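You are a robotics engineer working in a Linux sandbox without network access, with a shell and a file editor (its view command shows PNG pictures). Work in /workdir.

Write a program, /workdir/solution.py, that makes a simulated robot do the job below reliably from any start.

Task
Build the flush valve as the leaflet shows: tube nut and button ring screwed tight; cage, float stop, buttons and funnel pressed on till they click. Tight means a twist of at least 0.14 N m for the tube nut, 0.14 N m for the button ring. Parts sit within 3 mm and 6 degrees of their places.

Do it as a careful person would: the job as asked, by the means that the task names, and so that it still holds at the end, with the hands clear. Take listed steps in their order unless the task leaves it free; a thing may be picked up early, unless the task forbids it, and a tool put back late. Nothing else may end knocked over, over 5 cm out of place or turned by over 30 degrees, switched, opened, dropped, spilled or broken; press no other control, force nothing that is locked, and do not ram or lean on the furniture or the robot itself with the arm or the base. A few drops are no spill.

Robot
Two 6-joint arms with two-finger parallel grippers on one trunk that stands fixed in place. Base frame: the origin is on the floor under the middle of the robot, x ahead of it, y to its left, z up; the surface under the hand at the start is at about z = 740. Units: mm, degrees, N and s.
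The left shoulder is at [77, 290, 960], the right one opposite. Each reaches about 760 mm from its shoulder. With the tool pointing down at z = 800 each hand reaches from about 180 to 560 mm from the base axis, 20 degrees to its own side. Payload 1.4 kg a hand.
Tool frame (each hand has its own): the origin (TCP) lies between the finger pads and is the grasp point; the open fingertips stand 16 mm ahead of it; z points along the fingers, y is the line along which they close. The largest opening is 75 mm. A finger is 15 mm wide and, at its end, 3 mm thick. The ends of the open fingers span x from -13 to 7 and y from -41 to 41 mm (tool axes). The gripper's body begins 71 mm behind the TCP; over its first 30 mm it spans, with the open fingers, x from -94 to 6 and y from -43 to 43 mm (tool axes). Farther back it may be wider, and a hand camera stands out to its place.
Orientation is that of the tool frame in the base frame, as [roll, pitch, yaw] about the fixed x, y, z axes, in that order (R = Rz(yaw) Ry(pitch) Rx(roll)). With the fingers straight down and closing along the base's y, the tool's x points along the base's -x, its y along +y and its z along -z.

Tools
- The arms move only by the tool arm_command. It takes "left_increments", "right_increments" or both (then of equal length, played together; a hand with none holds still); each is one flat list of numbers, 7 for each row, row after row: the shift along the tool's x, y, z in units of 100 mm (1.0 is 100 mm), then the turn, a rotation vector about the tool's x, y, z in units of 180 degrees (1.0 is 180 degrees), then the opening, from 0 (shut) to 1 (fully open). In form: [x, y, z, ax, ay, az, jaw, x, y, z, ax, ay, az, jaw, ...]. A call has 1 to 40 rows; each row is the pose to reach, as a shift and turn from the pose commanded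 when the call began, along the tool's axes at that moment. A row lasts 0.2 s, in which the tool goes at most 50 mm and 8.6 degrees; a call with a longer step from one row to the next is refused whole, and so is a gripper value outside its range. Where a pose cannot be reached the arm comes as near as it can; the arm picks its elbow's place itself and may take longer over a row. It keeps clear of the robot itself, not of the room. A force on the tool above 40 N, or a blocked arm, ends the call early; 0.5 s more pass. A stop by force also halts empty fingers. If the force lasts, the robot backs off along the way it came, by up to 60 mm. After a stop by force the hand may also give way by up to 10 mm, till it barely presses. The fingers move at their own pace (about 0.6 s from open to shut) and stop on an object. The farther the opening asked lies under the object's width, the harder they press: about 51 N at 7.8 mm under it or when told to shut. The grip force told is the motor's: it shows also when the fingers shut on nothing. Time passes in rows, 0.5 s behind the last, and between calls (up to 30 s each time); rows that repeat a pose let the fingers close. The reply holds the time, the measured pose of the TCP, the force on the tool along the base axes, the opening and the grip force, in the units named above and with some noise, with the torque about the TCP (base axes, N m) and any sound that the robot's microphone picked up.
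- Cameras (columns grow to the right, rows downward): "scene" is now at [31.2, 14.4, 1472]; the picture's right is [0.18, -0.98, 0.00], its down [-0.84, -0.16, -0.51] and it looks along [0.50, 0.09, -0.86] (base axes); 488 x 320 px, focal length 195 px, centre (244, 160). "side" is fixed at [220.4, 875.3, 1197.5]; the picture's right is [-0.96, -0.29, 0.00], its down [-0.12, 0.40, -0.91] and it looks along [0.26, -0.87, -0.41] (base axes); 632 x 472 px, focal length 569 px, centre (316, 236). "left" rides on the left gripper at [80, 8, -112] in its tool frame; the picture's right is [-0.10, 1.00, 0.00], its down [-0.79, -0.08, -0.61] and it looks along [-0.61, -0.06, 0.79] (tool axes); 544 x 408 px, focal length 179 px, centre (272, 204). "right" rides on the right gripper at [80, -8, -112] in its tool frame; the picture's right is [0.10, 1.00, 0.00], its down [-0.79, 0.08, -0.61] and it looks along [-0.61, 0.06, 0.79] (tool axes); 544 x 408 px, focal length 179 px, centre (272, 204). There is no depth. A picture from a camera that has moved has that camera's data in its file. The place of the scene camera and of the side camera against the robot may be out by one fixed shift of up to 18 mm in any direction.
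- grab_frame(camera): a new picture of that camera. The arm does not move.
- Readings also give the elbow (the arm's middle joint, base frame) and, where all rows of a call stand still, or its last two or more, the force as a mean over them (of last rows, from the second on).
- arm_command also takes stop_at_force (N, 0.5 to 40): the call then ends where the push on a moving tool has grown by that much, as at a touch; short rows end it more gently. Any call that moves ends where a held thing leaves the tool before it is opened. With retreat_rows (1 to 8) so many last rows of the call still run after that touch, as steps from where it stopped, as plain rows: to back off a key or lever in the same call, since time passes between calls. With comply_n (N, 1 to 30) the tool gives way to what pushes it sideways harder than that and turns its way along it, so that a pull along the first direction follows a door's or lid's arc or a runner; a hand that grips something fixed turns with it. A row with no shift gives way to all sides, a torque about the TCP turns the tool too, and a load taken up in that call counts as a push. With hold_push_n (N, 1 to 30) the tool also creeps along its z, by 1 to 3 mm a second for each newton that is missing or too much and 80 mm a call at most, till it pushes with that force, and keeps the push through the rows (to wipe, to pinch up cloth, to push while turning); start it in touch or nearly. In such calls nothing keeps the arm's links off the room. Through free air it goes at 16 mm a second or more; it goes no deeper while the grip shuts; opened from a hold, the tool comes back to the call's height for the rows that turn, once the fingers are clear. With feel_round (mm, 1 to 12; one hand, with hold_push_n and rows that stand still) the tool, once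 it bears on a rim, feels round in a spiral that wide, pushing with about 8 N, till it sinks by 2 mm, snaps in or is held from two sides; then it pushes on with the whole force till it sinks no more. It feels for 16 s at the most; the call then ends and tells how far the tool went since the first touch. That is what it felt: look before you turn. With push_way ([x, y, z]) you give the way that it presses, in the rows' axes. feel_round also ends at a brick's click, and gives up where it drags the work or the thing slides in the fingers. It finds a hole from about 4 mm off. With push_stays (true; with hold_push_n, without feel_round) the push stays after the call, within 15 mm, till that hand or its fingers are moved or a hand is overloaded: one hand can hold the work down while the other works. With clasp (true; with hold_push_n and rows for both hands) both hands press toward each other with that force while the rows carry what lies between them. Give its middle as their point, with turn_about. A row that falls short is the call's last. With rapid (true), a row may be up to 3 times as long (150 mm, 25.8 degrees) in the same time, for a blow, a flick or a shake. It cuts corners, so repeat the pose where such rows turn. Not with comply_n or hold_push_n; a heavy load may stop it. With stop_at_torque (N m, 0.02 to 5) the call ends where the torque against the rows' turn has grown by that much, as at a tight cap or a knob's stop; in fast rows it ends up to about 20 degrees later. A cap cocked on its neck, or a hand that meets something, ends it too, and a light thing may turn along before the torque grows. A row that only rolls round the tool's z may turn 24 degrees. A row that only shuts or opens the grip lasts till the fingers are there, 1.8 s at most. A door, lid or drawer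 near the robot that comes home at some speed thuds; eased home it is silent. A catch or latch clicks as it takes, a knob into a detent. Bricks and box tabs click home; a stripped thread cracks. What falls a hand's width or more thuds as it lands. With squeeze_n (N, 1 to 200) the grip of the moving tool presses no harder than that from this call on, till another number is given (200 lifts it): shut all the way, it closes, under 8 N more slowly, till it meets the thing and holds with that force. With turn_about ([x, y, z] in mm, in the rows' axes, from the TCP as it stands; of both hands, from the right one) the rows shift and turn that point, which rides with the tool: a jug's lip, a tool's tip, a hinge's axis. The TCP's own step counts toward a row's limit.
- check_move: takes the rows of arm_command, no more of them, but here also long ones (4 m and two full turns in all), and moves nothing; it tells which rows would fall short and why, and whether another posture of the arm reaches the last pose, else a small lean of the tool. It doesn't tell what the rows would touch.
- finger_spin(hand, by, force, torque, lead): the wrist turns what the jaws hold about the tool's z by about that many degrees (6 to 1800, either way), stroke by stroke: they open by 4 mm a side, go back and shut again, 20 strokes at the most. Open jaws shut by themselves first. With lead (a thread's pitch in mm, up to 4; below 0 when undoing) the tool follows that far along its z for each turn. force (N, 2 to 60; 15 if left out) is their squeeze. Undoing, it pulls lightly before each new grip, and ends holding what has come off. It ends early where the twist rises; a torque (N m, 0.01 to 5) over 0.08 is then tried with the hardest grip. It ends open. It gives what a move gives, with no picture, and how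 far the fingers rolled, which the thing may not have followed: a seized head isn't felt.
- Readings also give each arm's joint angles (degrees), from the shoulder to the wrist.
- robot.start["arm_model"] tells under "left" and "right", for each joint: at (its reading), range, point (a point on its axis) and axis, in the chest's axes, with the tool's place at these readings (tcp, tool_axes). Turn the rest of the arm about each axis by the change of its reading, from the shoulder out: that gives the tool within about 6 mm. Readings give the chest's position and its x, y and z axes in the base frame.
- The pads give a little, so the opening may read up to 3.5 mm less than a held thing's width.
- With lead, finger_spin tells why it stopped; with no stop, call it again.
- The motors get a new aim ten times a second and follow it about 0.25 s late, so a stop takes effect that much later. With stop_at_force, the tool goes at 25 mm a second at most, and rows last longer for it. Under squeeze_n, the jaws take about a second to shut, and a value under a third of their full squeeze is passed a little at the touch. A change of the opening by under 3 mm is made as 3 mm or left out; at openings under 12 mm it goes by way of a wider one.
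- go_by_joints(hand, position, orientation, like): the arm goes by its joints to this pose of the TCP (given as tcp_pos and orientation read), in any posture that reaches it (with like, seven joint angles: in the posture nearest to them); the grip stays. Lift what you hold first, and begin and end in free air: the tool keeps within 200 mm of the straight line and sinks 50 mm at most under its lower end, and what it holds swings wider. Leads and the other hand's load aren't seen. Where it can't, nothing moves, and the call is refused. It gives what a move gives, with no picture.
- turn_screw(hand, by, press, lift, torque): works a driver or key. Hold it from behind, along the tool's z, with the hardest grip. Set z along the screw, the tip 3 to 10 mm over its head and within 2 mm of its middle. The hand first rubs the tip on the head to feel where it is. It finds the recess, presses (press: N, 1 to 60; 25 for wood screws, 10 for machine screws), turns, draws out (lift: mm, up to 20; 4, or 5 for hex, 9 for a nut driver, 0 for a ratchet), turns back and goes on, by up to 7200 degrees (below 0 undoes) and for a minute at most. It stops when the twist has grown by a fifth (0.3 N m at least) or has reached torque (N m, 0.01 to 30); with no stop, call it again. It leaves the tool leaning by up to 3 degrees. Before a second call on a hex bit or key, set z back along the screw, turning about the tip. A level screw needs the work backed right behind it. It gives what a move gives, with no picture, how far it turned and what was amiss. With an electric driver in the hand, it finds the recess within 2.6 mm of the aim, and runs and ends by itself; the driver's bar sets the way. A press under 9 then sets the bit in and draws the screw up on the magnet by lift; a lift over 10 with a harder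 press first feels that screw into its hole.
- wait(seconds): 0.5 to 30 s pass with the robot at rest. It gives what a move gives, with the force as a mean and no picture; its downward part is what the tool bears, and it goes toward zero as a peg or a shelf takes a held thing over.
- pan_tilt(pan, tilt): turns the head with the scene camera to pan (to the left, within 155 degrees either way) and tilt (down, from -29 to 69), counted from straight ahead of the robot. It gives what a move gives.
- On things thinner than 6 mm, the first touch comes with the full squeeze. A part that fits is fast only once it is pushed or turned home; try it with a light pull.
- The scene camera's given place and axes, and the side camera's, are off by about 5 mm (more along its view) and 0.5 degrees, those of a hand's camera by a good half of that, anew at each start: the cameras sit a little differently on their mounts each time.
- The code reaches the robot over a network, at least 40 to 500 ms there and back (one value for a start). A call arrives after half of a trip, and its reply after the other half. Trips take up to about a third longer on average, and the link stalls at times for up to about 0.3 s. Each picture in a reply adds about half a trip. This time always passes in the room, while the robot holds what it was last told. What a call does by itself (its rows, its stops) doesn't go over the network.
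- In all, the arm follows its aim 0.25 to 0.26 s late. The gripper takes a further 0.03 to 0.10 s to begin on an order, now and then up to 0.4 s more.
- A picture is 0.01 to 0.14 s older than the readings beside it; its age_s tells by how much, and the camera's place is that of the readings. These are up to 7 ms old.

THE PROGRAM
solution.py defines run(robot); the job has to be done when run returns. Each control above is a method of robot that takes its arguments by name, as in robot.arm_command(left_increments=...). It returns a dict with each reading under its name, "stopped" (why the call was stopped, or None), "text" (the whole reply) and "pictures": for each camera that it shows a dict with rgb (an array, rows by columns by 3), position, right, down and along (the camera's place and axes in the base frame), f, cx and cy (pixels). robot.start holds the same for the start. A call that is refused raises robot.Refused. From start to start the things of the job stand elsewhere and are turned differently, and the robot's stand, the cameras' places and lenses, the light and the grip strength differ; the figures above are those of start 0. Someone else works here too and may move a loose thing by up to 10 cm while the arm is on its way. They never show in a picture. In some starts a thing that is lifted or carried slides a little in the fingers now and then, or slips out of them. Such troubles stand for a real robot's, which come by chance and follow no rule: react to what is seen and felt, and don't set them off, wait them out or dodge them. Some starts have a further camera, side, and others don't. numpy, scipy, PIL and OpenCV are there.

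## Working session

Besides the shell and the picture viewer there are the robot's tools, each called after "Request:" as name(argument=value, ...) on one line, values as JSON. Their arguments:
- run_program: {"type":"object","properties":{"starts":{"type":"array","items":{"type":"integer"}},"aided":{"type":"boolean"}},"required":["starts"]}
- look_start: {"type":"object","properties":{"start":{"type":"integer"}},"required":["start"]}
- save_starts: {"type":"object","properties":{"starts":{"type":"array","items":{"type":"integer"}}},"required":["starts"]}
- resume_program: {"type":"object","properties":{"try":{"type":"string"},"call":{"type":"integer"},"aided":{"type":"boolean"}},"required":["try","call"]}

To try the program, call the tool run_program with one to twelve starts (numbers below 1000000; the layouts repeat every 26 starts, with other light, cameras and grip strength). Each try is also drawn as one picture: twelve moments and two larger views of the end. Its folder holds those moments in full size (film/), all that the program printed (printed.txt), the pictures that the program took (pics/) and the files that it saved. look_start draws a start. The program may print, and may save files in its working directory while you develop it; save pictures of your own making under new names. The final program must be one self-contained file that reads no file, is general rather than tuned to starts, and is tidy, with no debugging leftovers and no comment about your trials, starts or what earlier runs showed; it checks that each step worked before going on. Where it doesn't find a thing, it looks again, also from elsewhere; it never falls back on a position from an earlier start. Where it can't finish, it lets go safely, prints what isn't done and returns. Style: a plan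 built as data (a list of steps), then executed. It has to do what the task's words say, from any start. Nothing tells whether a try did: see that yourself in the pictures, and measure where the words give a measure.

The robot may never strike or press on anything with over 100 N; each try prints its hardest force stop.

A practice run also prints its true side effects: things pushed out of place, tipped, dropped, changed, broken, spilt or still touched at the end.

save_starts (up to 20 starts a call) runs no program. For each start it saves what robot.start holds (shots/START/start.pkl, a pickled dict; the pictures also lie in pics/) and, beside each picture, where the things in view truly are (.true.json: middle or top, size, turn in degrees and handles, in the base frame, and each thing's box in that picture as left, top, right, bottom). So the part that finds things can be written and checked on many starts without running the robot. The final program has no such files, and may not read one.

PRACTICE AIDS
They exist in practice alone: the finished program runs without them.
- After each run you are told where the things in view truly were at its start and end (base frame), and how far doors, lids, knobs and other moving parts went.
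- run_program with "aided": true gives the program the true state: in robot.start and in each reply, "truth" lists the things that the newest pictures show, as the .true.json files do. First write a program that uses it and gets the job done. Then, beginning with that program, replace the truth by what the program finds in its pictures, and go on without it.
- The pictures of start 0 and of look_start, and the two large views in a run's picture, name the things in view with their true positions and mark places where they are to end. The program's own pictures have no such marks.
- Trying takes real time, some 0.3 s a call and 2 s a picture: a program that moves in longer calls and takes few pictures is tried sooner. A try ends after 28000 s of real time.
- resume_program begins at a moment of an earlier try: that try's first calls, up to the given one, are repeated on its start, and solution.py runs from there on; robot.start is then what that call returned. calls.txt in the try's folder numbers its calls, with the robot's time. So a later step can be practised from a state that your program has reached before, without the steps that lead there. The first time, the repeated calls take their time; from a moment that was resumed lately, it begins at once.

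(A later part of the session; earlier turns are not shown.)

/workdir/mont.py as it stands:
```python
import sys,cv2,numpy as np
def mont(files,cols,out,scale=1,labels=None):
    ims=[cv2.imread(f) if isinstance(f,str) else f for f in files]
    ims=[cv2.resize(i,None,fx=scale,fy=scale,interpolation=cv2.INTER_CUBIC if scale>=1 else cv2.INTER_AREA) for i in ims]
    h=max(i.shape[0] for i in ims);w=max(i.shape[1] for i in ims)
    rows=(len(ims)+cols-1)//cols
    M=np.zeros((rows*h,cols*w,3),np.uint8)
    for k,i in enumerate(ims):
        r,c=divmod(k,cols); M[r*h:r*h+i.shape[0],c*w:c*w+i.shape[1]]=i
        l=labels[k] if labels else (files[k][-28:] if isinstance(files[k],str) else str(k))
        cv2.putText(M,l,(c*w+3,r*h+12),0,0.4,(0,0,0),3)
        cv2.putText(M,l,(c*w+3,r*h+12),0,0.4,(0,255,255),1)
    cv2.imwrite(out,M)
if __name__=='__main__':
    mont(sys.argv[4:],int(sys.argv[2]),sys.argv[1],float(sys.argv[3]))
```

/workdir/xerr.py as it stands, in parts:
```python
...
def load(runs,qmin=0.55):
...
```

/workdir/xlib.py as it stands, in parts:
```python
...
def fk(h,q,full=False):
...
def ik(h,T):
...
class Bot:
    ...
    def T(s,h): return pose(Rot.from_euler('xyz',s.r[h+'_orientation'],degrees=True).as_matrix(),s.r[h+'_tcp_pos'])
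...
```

```bash
cd /workdir; cat > t3.py <<'E'
from xlib import *
L=pickle.load(open('runs/010_start5/dyn.pkl','rb')); h='right'
p=None
for i,l in enumerate(L):
    qc,qr=ik(h,l['cmd']),ik(h,l['read'])
    if p is not None and (i<38 or l['tag'][:4] not in('step','wait')) and not (l['tag'][:4]=='down' and i%2):
        if i<66: print('%-7s'%l['tag'],'%.1f'%(l['t']-p['t']),'dq',qc-ik(h,p['cmd']),'err',qr-qc,'xyz',(l['read'][:3,3]-l['cmd'][:3,3]).round(1),l['F'])
        else: print('%-7s'%l['tag'],'err',qr-qc,'xyz',(l['read'][:3,3]-l['cmd'][:3,3]).round(1),'z',l['read'][2,3],l['F'])
    p=l
E
python3 t3.py; tail -22 runs/010_start5/log.txt | cut -c1-600
```

```text
far     6.0 dq [ 48.03  37.97 -25.76  -2.55  -4.46  47.55] err [ 0.24 -0.5   0.46 -0.05  0.04 -0.05] xyz [-1.8  0.8  1.6] [-2.3 -0.5  0.7]
joints  0.8 dq [0. 0. 0. 0. 0. 0.] err [ 0.06 -0.47  0.41 -0.02  0.06 -0.13] xyz [-1.2 -0.3  1.6] [-2.9 -0.7  0.8]
step0   0.8 dq [ 0.05  0.06 -0.15  0.08 -0.01  0.05] err [ 0.05 -0.54  0.56 -0.11  0.06 -0.15] xyz [-1.5 -0.5  1.4] [-2.   0.6 -1. ]
wait    2.6 dq [0. 0. 0. 0. 0. 0.] err [ 0.04 -0.52  0.53 -0.1   0.06 -0.15] xyz [-1.4 -0.5  1.4] [-2.  -0.5 -0.4]
step1   1.0 dq [ 0.11 -0.11  0.09  0.01 -0.02  0.11] err [-0.06 -0.28  0.29 -0.09  0.08 -0.25] xyz [-0.4 -1.   0.7] [-3.3 -1.7  0.2]
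step3   1.4 dq [ 0.03 -0.31  0.79 -0.49 -0.01  0.03] err [-0.08 -0.13 -0.05  0.1   0.08 -0.27] xyz [ 0.4 -0.8  1. ] [0.7 0.2 0.9]
step0   0.8 dq [ 0.07 -0.19  0.55  0.32 -0.02 -0.45] err [ 0.01  0.11  0.11 -0.12  0.12  0.09] xyz [-0.2 -0.3 -1.2] [2.2 0.5 0.1]
step6   2.0 dq [-0.27 -1.7   3.04 -1.33  0.05 -0.26] err [ 0.13  0.48 -0.13  0.28  0.1   0.26] xyz [-1.5  0.2 -2. ] [ 1.5  1.  -0.1]
step0   1.0 dq [-1.57  2.62 -3.96  1.43  0.28 -1.55] err [ 0.09 -0.54  0.65 -0.62 -0.12  0.2 ] xyz [-0.3  1.   0.6] [-9.1 -2.6  0.7]
step1   1.0 dq [-0.05 -0.07  0.11 -0.04  0.01 -0.05] err [ 0.16 -0.47  0.41 -0.55 -0.1   0.27] xyz [0.4 1.7 0.9] [-2.  -0.3 -0.9]
step3   1.4 dq [-0.18 -0.1   0.21 -0.11 -0.06  0.06] err [ 0.3  -0.4   0.25 -0.46 -0.04  0.27] xyz [0.5 2.5 1. ] [-1.9 -1.  -0.3]
step0   0.7 dq [ 0.16  0.3  -0.67  0.36 -0.03  0.15] err [ 0.17 -0.43  0.17 -0.24 -0.03  0.03] xyz [0.4 1.4 1.7] [-6.2 -1.2 -0.2]
step6   2.0 dq [-0.42  0.12 -0.74  0.64  0.07 -0.41] err [ 0.13 -0.41  0.22 -0.22 -0.06 -0.01] xyz [0.1 1.1 1.5] [-1.6 -0.9 -0.3]
step0   0.8 dq [ 0.25  0.81  0.41 -1.23 -0.04  0.25] err [-0.   -0.61  0.07  0.24 -0.07 -0.15] xyz [-0.1  0.   3.8] [-3.7 -0.8  0.1]
step1   1.2 dq [ 0.6   2.62 -1.02 -1.11 -0.45  0.68] err [ 0.01 -0.77  0.71  0.13  0.16 -0.18] xyz [-2.4 -1.4  2.8] [-2.2 -1.7  0.3]
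step3   1.4 dq [ 0.06 -0.06  0.09 -0.03 -0.01  0.06] err [-0.05 -0.71  0.63  0.16  0.17 -0.24] xyz [-2.  -1.7  2.7] [-1.  -1.2 -0.3]
step0   0.8 dq [-0.06 -0.13  0.04  0.1   0.01 -0.06] err [-0.05 -0.57  0.56  0.09  0.17 -0.24] xyz [-1.7 -1.6  2. ] [-3.2 -1.2  0.9]
step6   2.0 dq [ 0.07  0.46 -0.59  0.13 -0.01  0.07] err [-0.01 -0.8   0.64 -0.17  0.2  -0.18] xyz [-0.7 -1.1  2.8] [-1.6 -0.9  0.5]
step0   0.8 dq [-0.18 -0.52  1.04 -0.04 -0.23  0.92] err [-0.06 -0.32 -0.13  0.    0.25 -0.37] xyz [ 1.7 -0.9  2.2] [3.9 1.1 1.2]
wait    2.5 dq [0. 0. 0. 0. 0. 0.] err [ 0.04 -0.24 -0.24  0.15  0.29 -0.27] xyz [ 1.3 -0.4  2.2] [ 0.1 -0.2  0.3]
step1   1.0 dq [-0.06 -0.49 -1.04  1.53  0.01 -0.06] err [ 0.04  0.26  0.28 -0.14  0.25 -0.32] xyz [-1.3 -1.2 -2.6] [-0.5 -0.1 -1.6]
step3   1.6 dq [ 1.01 -0.76 -1.97  2.66 -0.19  1.  ] err [-0.07  0.37  0.55 -0.47  0.34 -0.34] xyz [-1.1 -2.2 -4.6] [-0.5 -0.5  0.4]
step0   0.8 dq [-0.02  0.12 -0.16  0.05  0.   -0.02] err [-0.11  0.28  0.01 -0.26  0.39 -0.35] xyz [ 1.  -1.8 -2.3] [ 7.3  3.3 -0.9]
step6   2.0 dq [ 0.04 -0.47  0.87 -0.95  0.01 -0.3 ] err [-0.08  0.66 -0.4   0.25  0.2  -0.08] xyz [ 0.2 -1.1 -2.6] [1.8 0.1 0.1]
step0   0.8 dq [-0.16  0.24 -0.07 -0.16  0.03 -0.15] err [-0.19  0.29 -0.05  0.17  0.22  0.02] xyz [-0.3 -2.  -1.5] [8.1 3.1 0.1]
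step1   1.0 dq [ 0.32 -0.43  1.25 -0.85 -0.06  0.32] err [-0.1   0.52 -0.    0.35  0.28 -0.12] xyz [-1.8 -2.3 -2.7] [2.2 0.  0.1]
step3   1.4 dq [ 0.82 -0.81  2.09 -1.33 -0.15  0.81] err [-0.07  0.48 -0.04  0.31  0.25 -0.28] xyz [-1.4 -2.  -2.4] [2.1 1.  0.2]
step0   1.0 dq [-1.69 -0.18  3.01 -2.97 -0.36 -1.77] err [ 0.19  0.59 -0.8   0.73  0.18  0.21] xyz [-0.1  0.8 -0.3] [ 6.3  1.8 -1.4]
step6   2.0 dq [-0.05  0.07 -0.08  0.02  0.01 -0.05] err [ 0.2   0.57 -0.74  0.81  0.22  0.31] xyz [-0.7  0.6 -0.3] [1.4 0.6 0. ]
step0   0.8 dq [-0.08  0.15 -0.09 -0.05  0.01 -0.08] err [ 0.18  0.39 -0.39  0.55  0.26  0.29] xyz [-1.   0.2 -0.6] [1.  1.3 0.1]
step1   1.0 dq [ 0.06 -0.04  0.5  -0.46 -0.01  0.06] err [ 0.12  0.4  -0.26  0.5   0.24  0.23] xyz [-1.5 -0.3 -1. ] [ 1.2 -0.3 -0.3]
step3   1.4 dq [ 0.02  0.14 -0.58  1.28 -0.61 -0.2 ] err [ 0.08  0.18  0.26 -0.41  0.29  0.21] xyz [-0.2 -0.2 -2.5] [ 0.6  0.3 -0.8]
step0   0.7 dq [-0.13  1.69 -3.25  1.58  0.03 -0.13] err [ 0.08 -0.74  0.51 -0.47  0.33  0.26] xyz [0.7 0.  2.1] [-4.2 -0.1 -0.2]
step6   2.2 dq [-1.41  2.22 -5.14  3.04  0.27 -1.39] err [ 0.13 -0.86  0.96 -0.68  0.05  0.29] xyz [-0.8  0.7  1.6] [-2.8  0.   0.3]
step0   0.8 dq [ 0.    0.09 -0.06 -0.03 -0.    0.  ] err [ 0.12 -0.52  0.58 -0.41  0.09  0.27] xyz [-0.5  0.6  1. ] [-2.6 -0.1 -0.2]
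wait    2.6 dq [0. 0. 0. 0. 0. 0.] err [ 0.1  -0.51  0.56 -0.41  0.07  0.35] xyz [-0.4  0.6  1. ] [-1.6  0.3  0.6]
step1   1.0 dq [ 0.12 -0.21  0.51 -0.5   0.09 -0.49] err [ 0.26 -0.35  0.36 -0.16 -0.01  0.33] xyz [-1.1  1.7  1. ] [ 4.7  1.7 -1. ]
above   err [-0.4  -0.71  0.42 -0.09 -0.18  0.03] xyz [ 0.9 -1.8  3.2] z 788.2 [0.2 0.  0.7]
down-12 err [-0.32 -0.59  0.12  0.21 -0.14  0.1 ] xyz [ 1.  -1.3  3.6] z 782.6 [-0.1 -0.3  0.5]
down-12 err [-0.31 -0.6   0.3   0.04 -0.14  0.11] xyz [ 0.7 -1.3  3. ] z 770.0 [-0.8 -0.1  1. ]
down-12 err [-0.25 -0.61  0.24 -0.03 -0.19  0.08] xyz [ 1.1 -0.6  3.1] z 765.1 [-0.7  0.4  0.3]
down-12 err [-0.16 -0.65  0.3   0.06 -0.22  0.06] xyz [ 0.4 -0.2  3.4] z 760.4 [-1.3  0.1  1.3]
down-12 err [-0.14 -0.92  0.28  0.25 -0.19  0.09] xyz [0.7 0.  5.3] z 757.3 [0.4 0.3 2.5]
down-12 err [-0.16 -1.46  0.12  0.96 -0.19  0.06] xyz [ 1.  -0.1 10. ] z 757.0 [-2.1 -0.7  4.8]
down-12 err [-0.19 -1.95 -0.19  1.76 -0.18  0.03] xyz [ 1.7 -0.1 14.8] z 756.8 [-1.  -0.1  6. ]
down-12 err [-0.19 -2.53 -0.26  2.4  -0.18  0.04] xyz [ 1.8  0.  19.4] z 756.4 [-2.3 -1.7  8.1]
down-12 err [-0.11 -3.13 -0.3   3.03 -0.2   0.12] xyz [ 1.7  0.6 24. ] z 756.0 [-3.4 -1.8  9.5]
down-12 err [-0.18 -3.79 -0.23  3.62 -0.2   0.15] xyz [ 1.8  0.2 28.7] z 755.7 [-3.8 -1.2 11.9]
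up      err [-0.22  0.6   0.25 -0.29 -0.22  0.04] xyz [-1.7 -1.4 -4.5] z 780.5 [ 0.   0.1 -0.9]
above   err [-0.1   0.56 -0.2   0.07 -0.28 -0.3 ] xyz [-0.7 -0.3 -2.6] z 782.4 [ 1.5  0.2 -0.7]
down0   err [-0.04 -0.38 -0.17  0.25 -0.21 -0.24] xyz [1.1 0.6 3. ] z 776.0 [0.1 0.  0.6]
down0   err [ 0.01 -0.44  0.03  0.12 -0.2  -0.19] xyz [0.5 0.8 2.7] z 767.2 [-0.9 -1.1  0.8]
down0   err [-0.02 -0.61  0.15  0.16 -0.21 -0.22] xyz [0.2 0.4 3.4] z 762.9 [-0.3 -0.4  1.4]
down0   err [-0.22 -0.58  0.19  0.18 -0.24 -0.32] xyz [ 0.3 -0.9  3.1] z 757.6 [ 3.2  1.5 -1.1]
down0   err [-0.09 -0.89 -0.04  0.73 -0.24 -0.29] xyz [0.4 0.1 6. ] z 755.5 [-2.  -0.6  2.7]
down0   err [-0.05 -1.46 -0.25  1.6  -0.28 -0.25] xyz [ 0.2  0.4 10.6] z 755.1 [-3.8 -1.7  5.6]
down0   err [-0.02 -2.28 -0.13  2.21 -0.24 -0.22] xyz [-0.1  0.4 15.6] z 755.1 [-0.8 -1.4  7.6]
down0   err [-0.01 -2.96 -0.21  2.97 -0.24 -0.21] xyz [-0.1  0.5 20.4] z 754.9 [-1.6 -2.1 11.2]
down0   err [-0.02 -3.58 -0.38  3.85 -0.28 -0.22] xyz [-0.1  0.5 25.2] z 754.7 [-3.3 -1.6 12.7]
down0   err [-0.09 -4.06 -0.79  4.96 -0.26 -0.29] xyz [ 0.3  0.1 30. ] z 754.5 [-1.9 -0.7 14.8]
up      err [-0.12  0.07  0.69 -0.52 -0.2  -0.22] xyz [-2.3 -1.3 -2.8] z 782.2 [ 1.1 -0.3 -0.7]
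above   err [-0.11  0.27 -0.23  0.39 -0.27 -0.14] xyz [-0.8 -0.4 -1. ] z 784.0 [ 2.   0.7 -0.7]
down20  err [-0.07 -0.35 -0.32  0.45 -0.25 -0.1 ] xyz [1.3 0.9 3. ] z 776.0 [ 0.4  0.7 -0.1]
down20  err [ 0.01 -0.6  -0.1   0.51 -0.17 -0.11] xyz [0.3 0.7 3.6] z 768.1 [0.6 0.3 0.2]
down20  err [ 0.04 -0.55  0.18  0.19 -0.16 -0.08] xyz [-0.5  0.5  2.5] z 762.0 [ 0.6 -0.2  1.5]
down20  err [ 0.04 -0.64  0.11  0.35 -0.16 -0.08] xyz [-0.3  0.6  3.2] z 757.7 [ 0.  -0.1  1.1]
down20  err [ 0.01 -1.37  0.26  0.79 -0.22 -0.13] xyz [-0.6  0.4  6.7] z 756.2 [-1.6 -1.1  4.8]
down20  err [ 0.05 -2.2   0.14  1.75 -0.21 -0.1 ] xyz [-0.7  0.6 11.5] z 756.0 [-2.9 -0.8  7.7]
down20  err [ 0.08 -3.02 -0.06  2.81 -0.11 -0.06] xyz [-0.5  0.6 16.4] z 755.9 [-5.  -2.5 12.1]
down20  err [ 0.09 -3.85 -0.16  3.79 -0.01 -0.04] xyz [-0.5  0.4 21.1] z 755.6 [-5.7 -2.9 17.2]
down20  err [ 0.15 -4.66 -0.23  4.66 -0.02 -0.08] xyz [-0.6  0.8 25.6] z 755.1 [-8.6 -3.7 19.8]
down20  err [ 0.1  -5.54 -0.24  5.54 -0.04 -0.13] xyz [-0.5  0.5 30.3] z 754.8 [-10.2  -4.8  24.6]
up      err [ 0.06  0.11  0.35 -0.17 -0.1  -0.18] xyz [-2.2 -0.4 -1.9] z 783.1 [-0.4  0.5 -1.8]
left_tcp_pos: [172.4, 562.0, 999.6]
left_orientation: [179.9, 0.1, -119.9]
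left_contact_force: [0.9, 0.0, 0.2]
left_ft_torque: [0.03, -0.01, 0.04]
left_opening: 74.9
left_gripper_force: 0.0
left_joint angles: [-65.8, 12.5, 0.0, 86.2, 81.2, 90.1, -5.7]
left_elbow: [91.8, 370.1, 1218.0]
right_tcp_pos: [555.4, -148.7, 854.2]
right_orientation: [179.7, 10.5, 179.8]
right_contact_force: [0.4, -0.5, 0.9]
right_ft_torque: [-0.03, -0.06, -0.06]
right_opening: 0.0
right_gripper_force: 43.0
right_joint angles: [16.4, 72.8, 0.0, 17.0, 80.0, 92.7, 16.4]
right_elbow: [321.0, -223.0, 1037.9]
right hand out of reach, approached as far as the arm can: row 7 (row 7: the arm can't take that pose from this posture; short by 17.0 mm and 1.0 degrees)
right joints allow a turn about the tool's z of: [100.0, 0.0]
chest position: [0.1, 0.2, 960.2]
chest axes: [[1.0, 0.0, 0.0], [0.0, 1.0, 0.0], [0.0, 0.0, 1.0]]
head pan, tilt: [6.3, 55.0]
{'stopped': None, 'time_s': 164.0, 'right_tcp_pos': [555.4, -148.7, 854.2], 'right_orientation': [179.7, 10.5, 179.8], 'right_contact_force': [0.4, -0.5, 0.9], 'right_ft_torque': [-0.03, -0.06, -0.06], 'right_opening': 0.0, 'right_gripper_force': 43.0, 'right_joint angles': [16.4, 72.8, 0.0, 17.0, 80.0, 92.7, 16.4], 'right_elbow': [321.0, -223.0, 1037.9], 'right hand out of reach, approached as far as the arm can': "row 7 (row 7: the arm can't take that pose from this posture; short by 17.0 mm and 1.0 degrees)", "right joints allow a turn about the tool's z of": [100.0, 0.0], 'chest position':
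```

```bash
cd /workdir; cat > t3.py <<'E'
from xlib import *
L=pickle.load(open('runs/010_start5/dyn.pkl','rb')); h='right'
E=[];Tq=[];tags=[]
for l in L[2:]:
    qc,qr=ik(h,l['cmd']),ik(h,l['read']); T,P,A=fk(h,qr,True)
    J=np.c_[np.cross(A,T[:3,3]-P)/1000,A]
    if l['tag']=='step0': continue
    Tq.append(J@np.r_[l['F'],l['M']]); E.append(qr-qc); tags.append(l['tag'])
E=np.array(E);Tq=np.array(Tq)
for j in range(6):
    X=np.c_[E[:,j],np.ones(len(E))]; c=np.linalg.lstsq(X,Tq[:,j],rcond=None)[0]; print(j,c,'Nm/rad',c[0]*57.3,'res',(Tq[:,j]-X@c).std(),'rng',E[:,j].std())
for i in range(0,len(E),7): print(tags[i],E[i],Tq[i])
print([l['mean'] for l in L[:12]])
E
python3 t3.py
```

```text
0 [ 0.16 -0.03] Nm/rad 8.90609874984454 res 0.19329338750833946 rng 0.1411869603436332
1 [1.01 0.09] Nm/rad 57.876703824801844 res 0.528737537372638 rng 1.4249962173986763
2 [ 0.93 -0.13] Nm/rad 53.195837807417654 res 0.5314167132589231 rng 0.31508745848698827
3 [0.3  0.07] Nm/rad 17.381370490852397 res 0.4817690808545133 rng 1.452029734911526
4 [0.13 0.01] Nm/rad 7.381427345245172 res 0.0925100663001838 rng 0.17616983207937167
5 [ 0.06 -0.01] Nm/rad 3.2198105362109155 res 0.04819671648901824 rng 0.2055570367193104
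joints [ 0.06 -0.47  0.41 -0.02  0.06 -0.13] [ 0.18  0.05  0.77  0.75 -0.06 -0.01]
step6 [ 0.13 -0.41  0.22 -0.22 -0.06 -0.01] [-0.08  0.27  0.56  0.36  0.04 -0.05]
step6 [-0.08  0.66 -0.4   0.25  0.2  -0.08] [-0.18 -0.2  -0.5  -0.35  0.08 -0.05]
wait [ 0.1  -0.51  0.56 -0.41  0.07  0.35] [ 0.3  -0.09  0.29  0.32 -0.14  0.04]
step1 [-0.19  0.38  0.13  0.19  0.19 -0.49] [-0.17  0.19 -0.53 -0.64  0.09 -0.  ]
step1 [ 0.12 -0.12  0.18 -0.09  0.31  0.41] [ 0.04  0.16  0.64  0.51 -0.02  0.03]
down-12 [-0.32 -0.59  0.12  0.21 -0.14  0.1 ] [-0.1  -0.09  0.04  0.13  0.03  0.01]
down-12 [-0.16 -0.63  0.35 -0.11 -0.19  0.07] [-0.19 -0.83 -0.38  0.15  0.01 -0.02]
down-12 [-0.19 -2.53 -0.26  2.4  -0.18  0.04] [-0.24 -2.35 -0.19  1.19  0.01 -0.05]
down0 [-0.11 -0.14 -0.07  0.24 -0.22 -0.31] [-0.17  0.2   0.35  0.21  0.08 -0.04]
down0 [-0.22 -0.58  0.19  0.18 -0.24 -0.32] [-0.04 -0.32 -1.2  -0.88 -0.03  0.13]
down0 [-0.02 -2.62 -0.17  2.58 -0.24 -0.22] [-0.36 -2.84 -0.69  0.9   0.07 -0.09]
above [-0.11  0.27 -0.23  0.39 -0.27 -0.14] [-0.05 -0.15 -0.73 -0.5   0.01  0.02]
down20 [ 0.14 -0.55  0.13  0.33 -0.2  -0.07] [-0.18 -0.6  -0.38 -0.05  0.08 -0.02]
down20 [ 0.08 -3.02 -0.06  2.81 -0.11 -0.06] [-0.11 -2.99 -0.08  0.9   0.05 -0.05]
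up [ 0.06  0.11  0.35 -0.17 -0.1  -0.18] [ 0.24  0.63  0.45  0.09 -0.12  0.  ]
[None, [-5.19, -1.42, 0.03], None, None, [-2.17, -0.56, 0.17], None, [1.63, 0.85, 0.31], None, [2.99, 1.38, -0.45], None, None, [-0.15, 0.26, -0.23]]
```

```bash
cd /workdir
cat > t3.py <<'E'
import pickle,cv2,numpy as np
from mont import mont
L=[];lab=[]
for s,ii in((23,(2,3,6,11,13,14)),(6,(2,6,7,11,14,15))):
    S=pickle.load(open(f'runs/009_start{s}/shots.pkl','rb'))
    for i in ii: L.append(S[i]['rgb'][::-1,::-1,::-1].copy()); lab.append(f"{s} {i} {S[i]['cam']}")
mont(L,3,'v/a.png',1.1,lab)
L=[]
import glob
for f in sorted(glob.glob('runs/00[89]*/shots.pkl'))[2:]: L.append(pickle.load(open(f,'rb'))[0]['rgb'][...,::-1].copy())
mont(L,4,'v/b.png',1)
E
python3 t3.py
```

```text
(no output)
```

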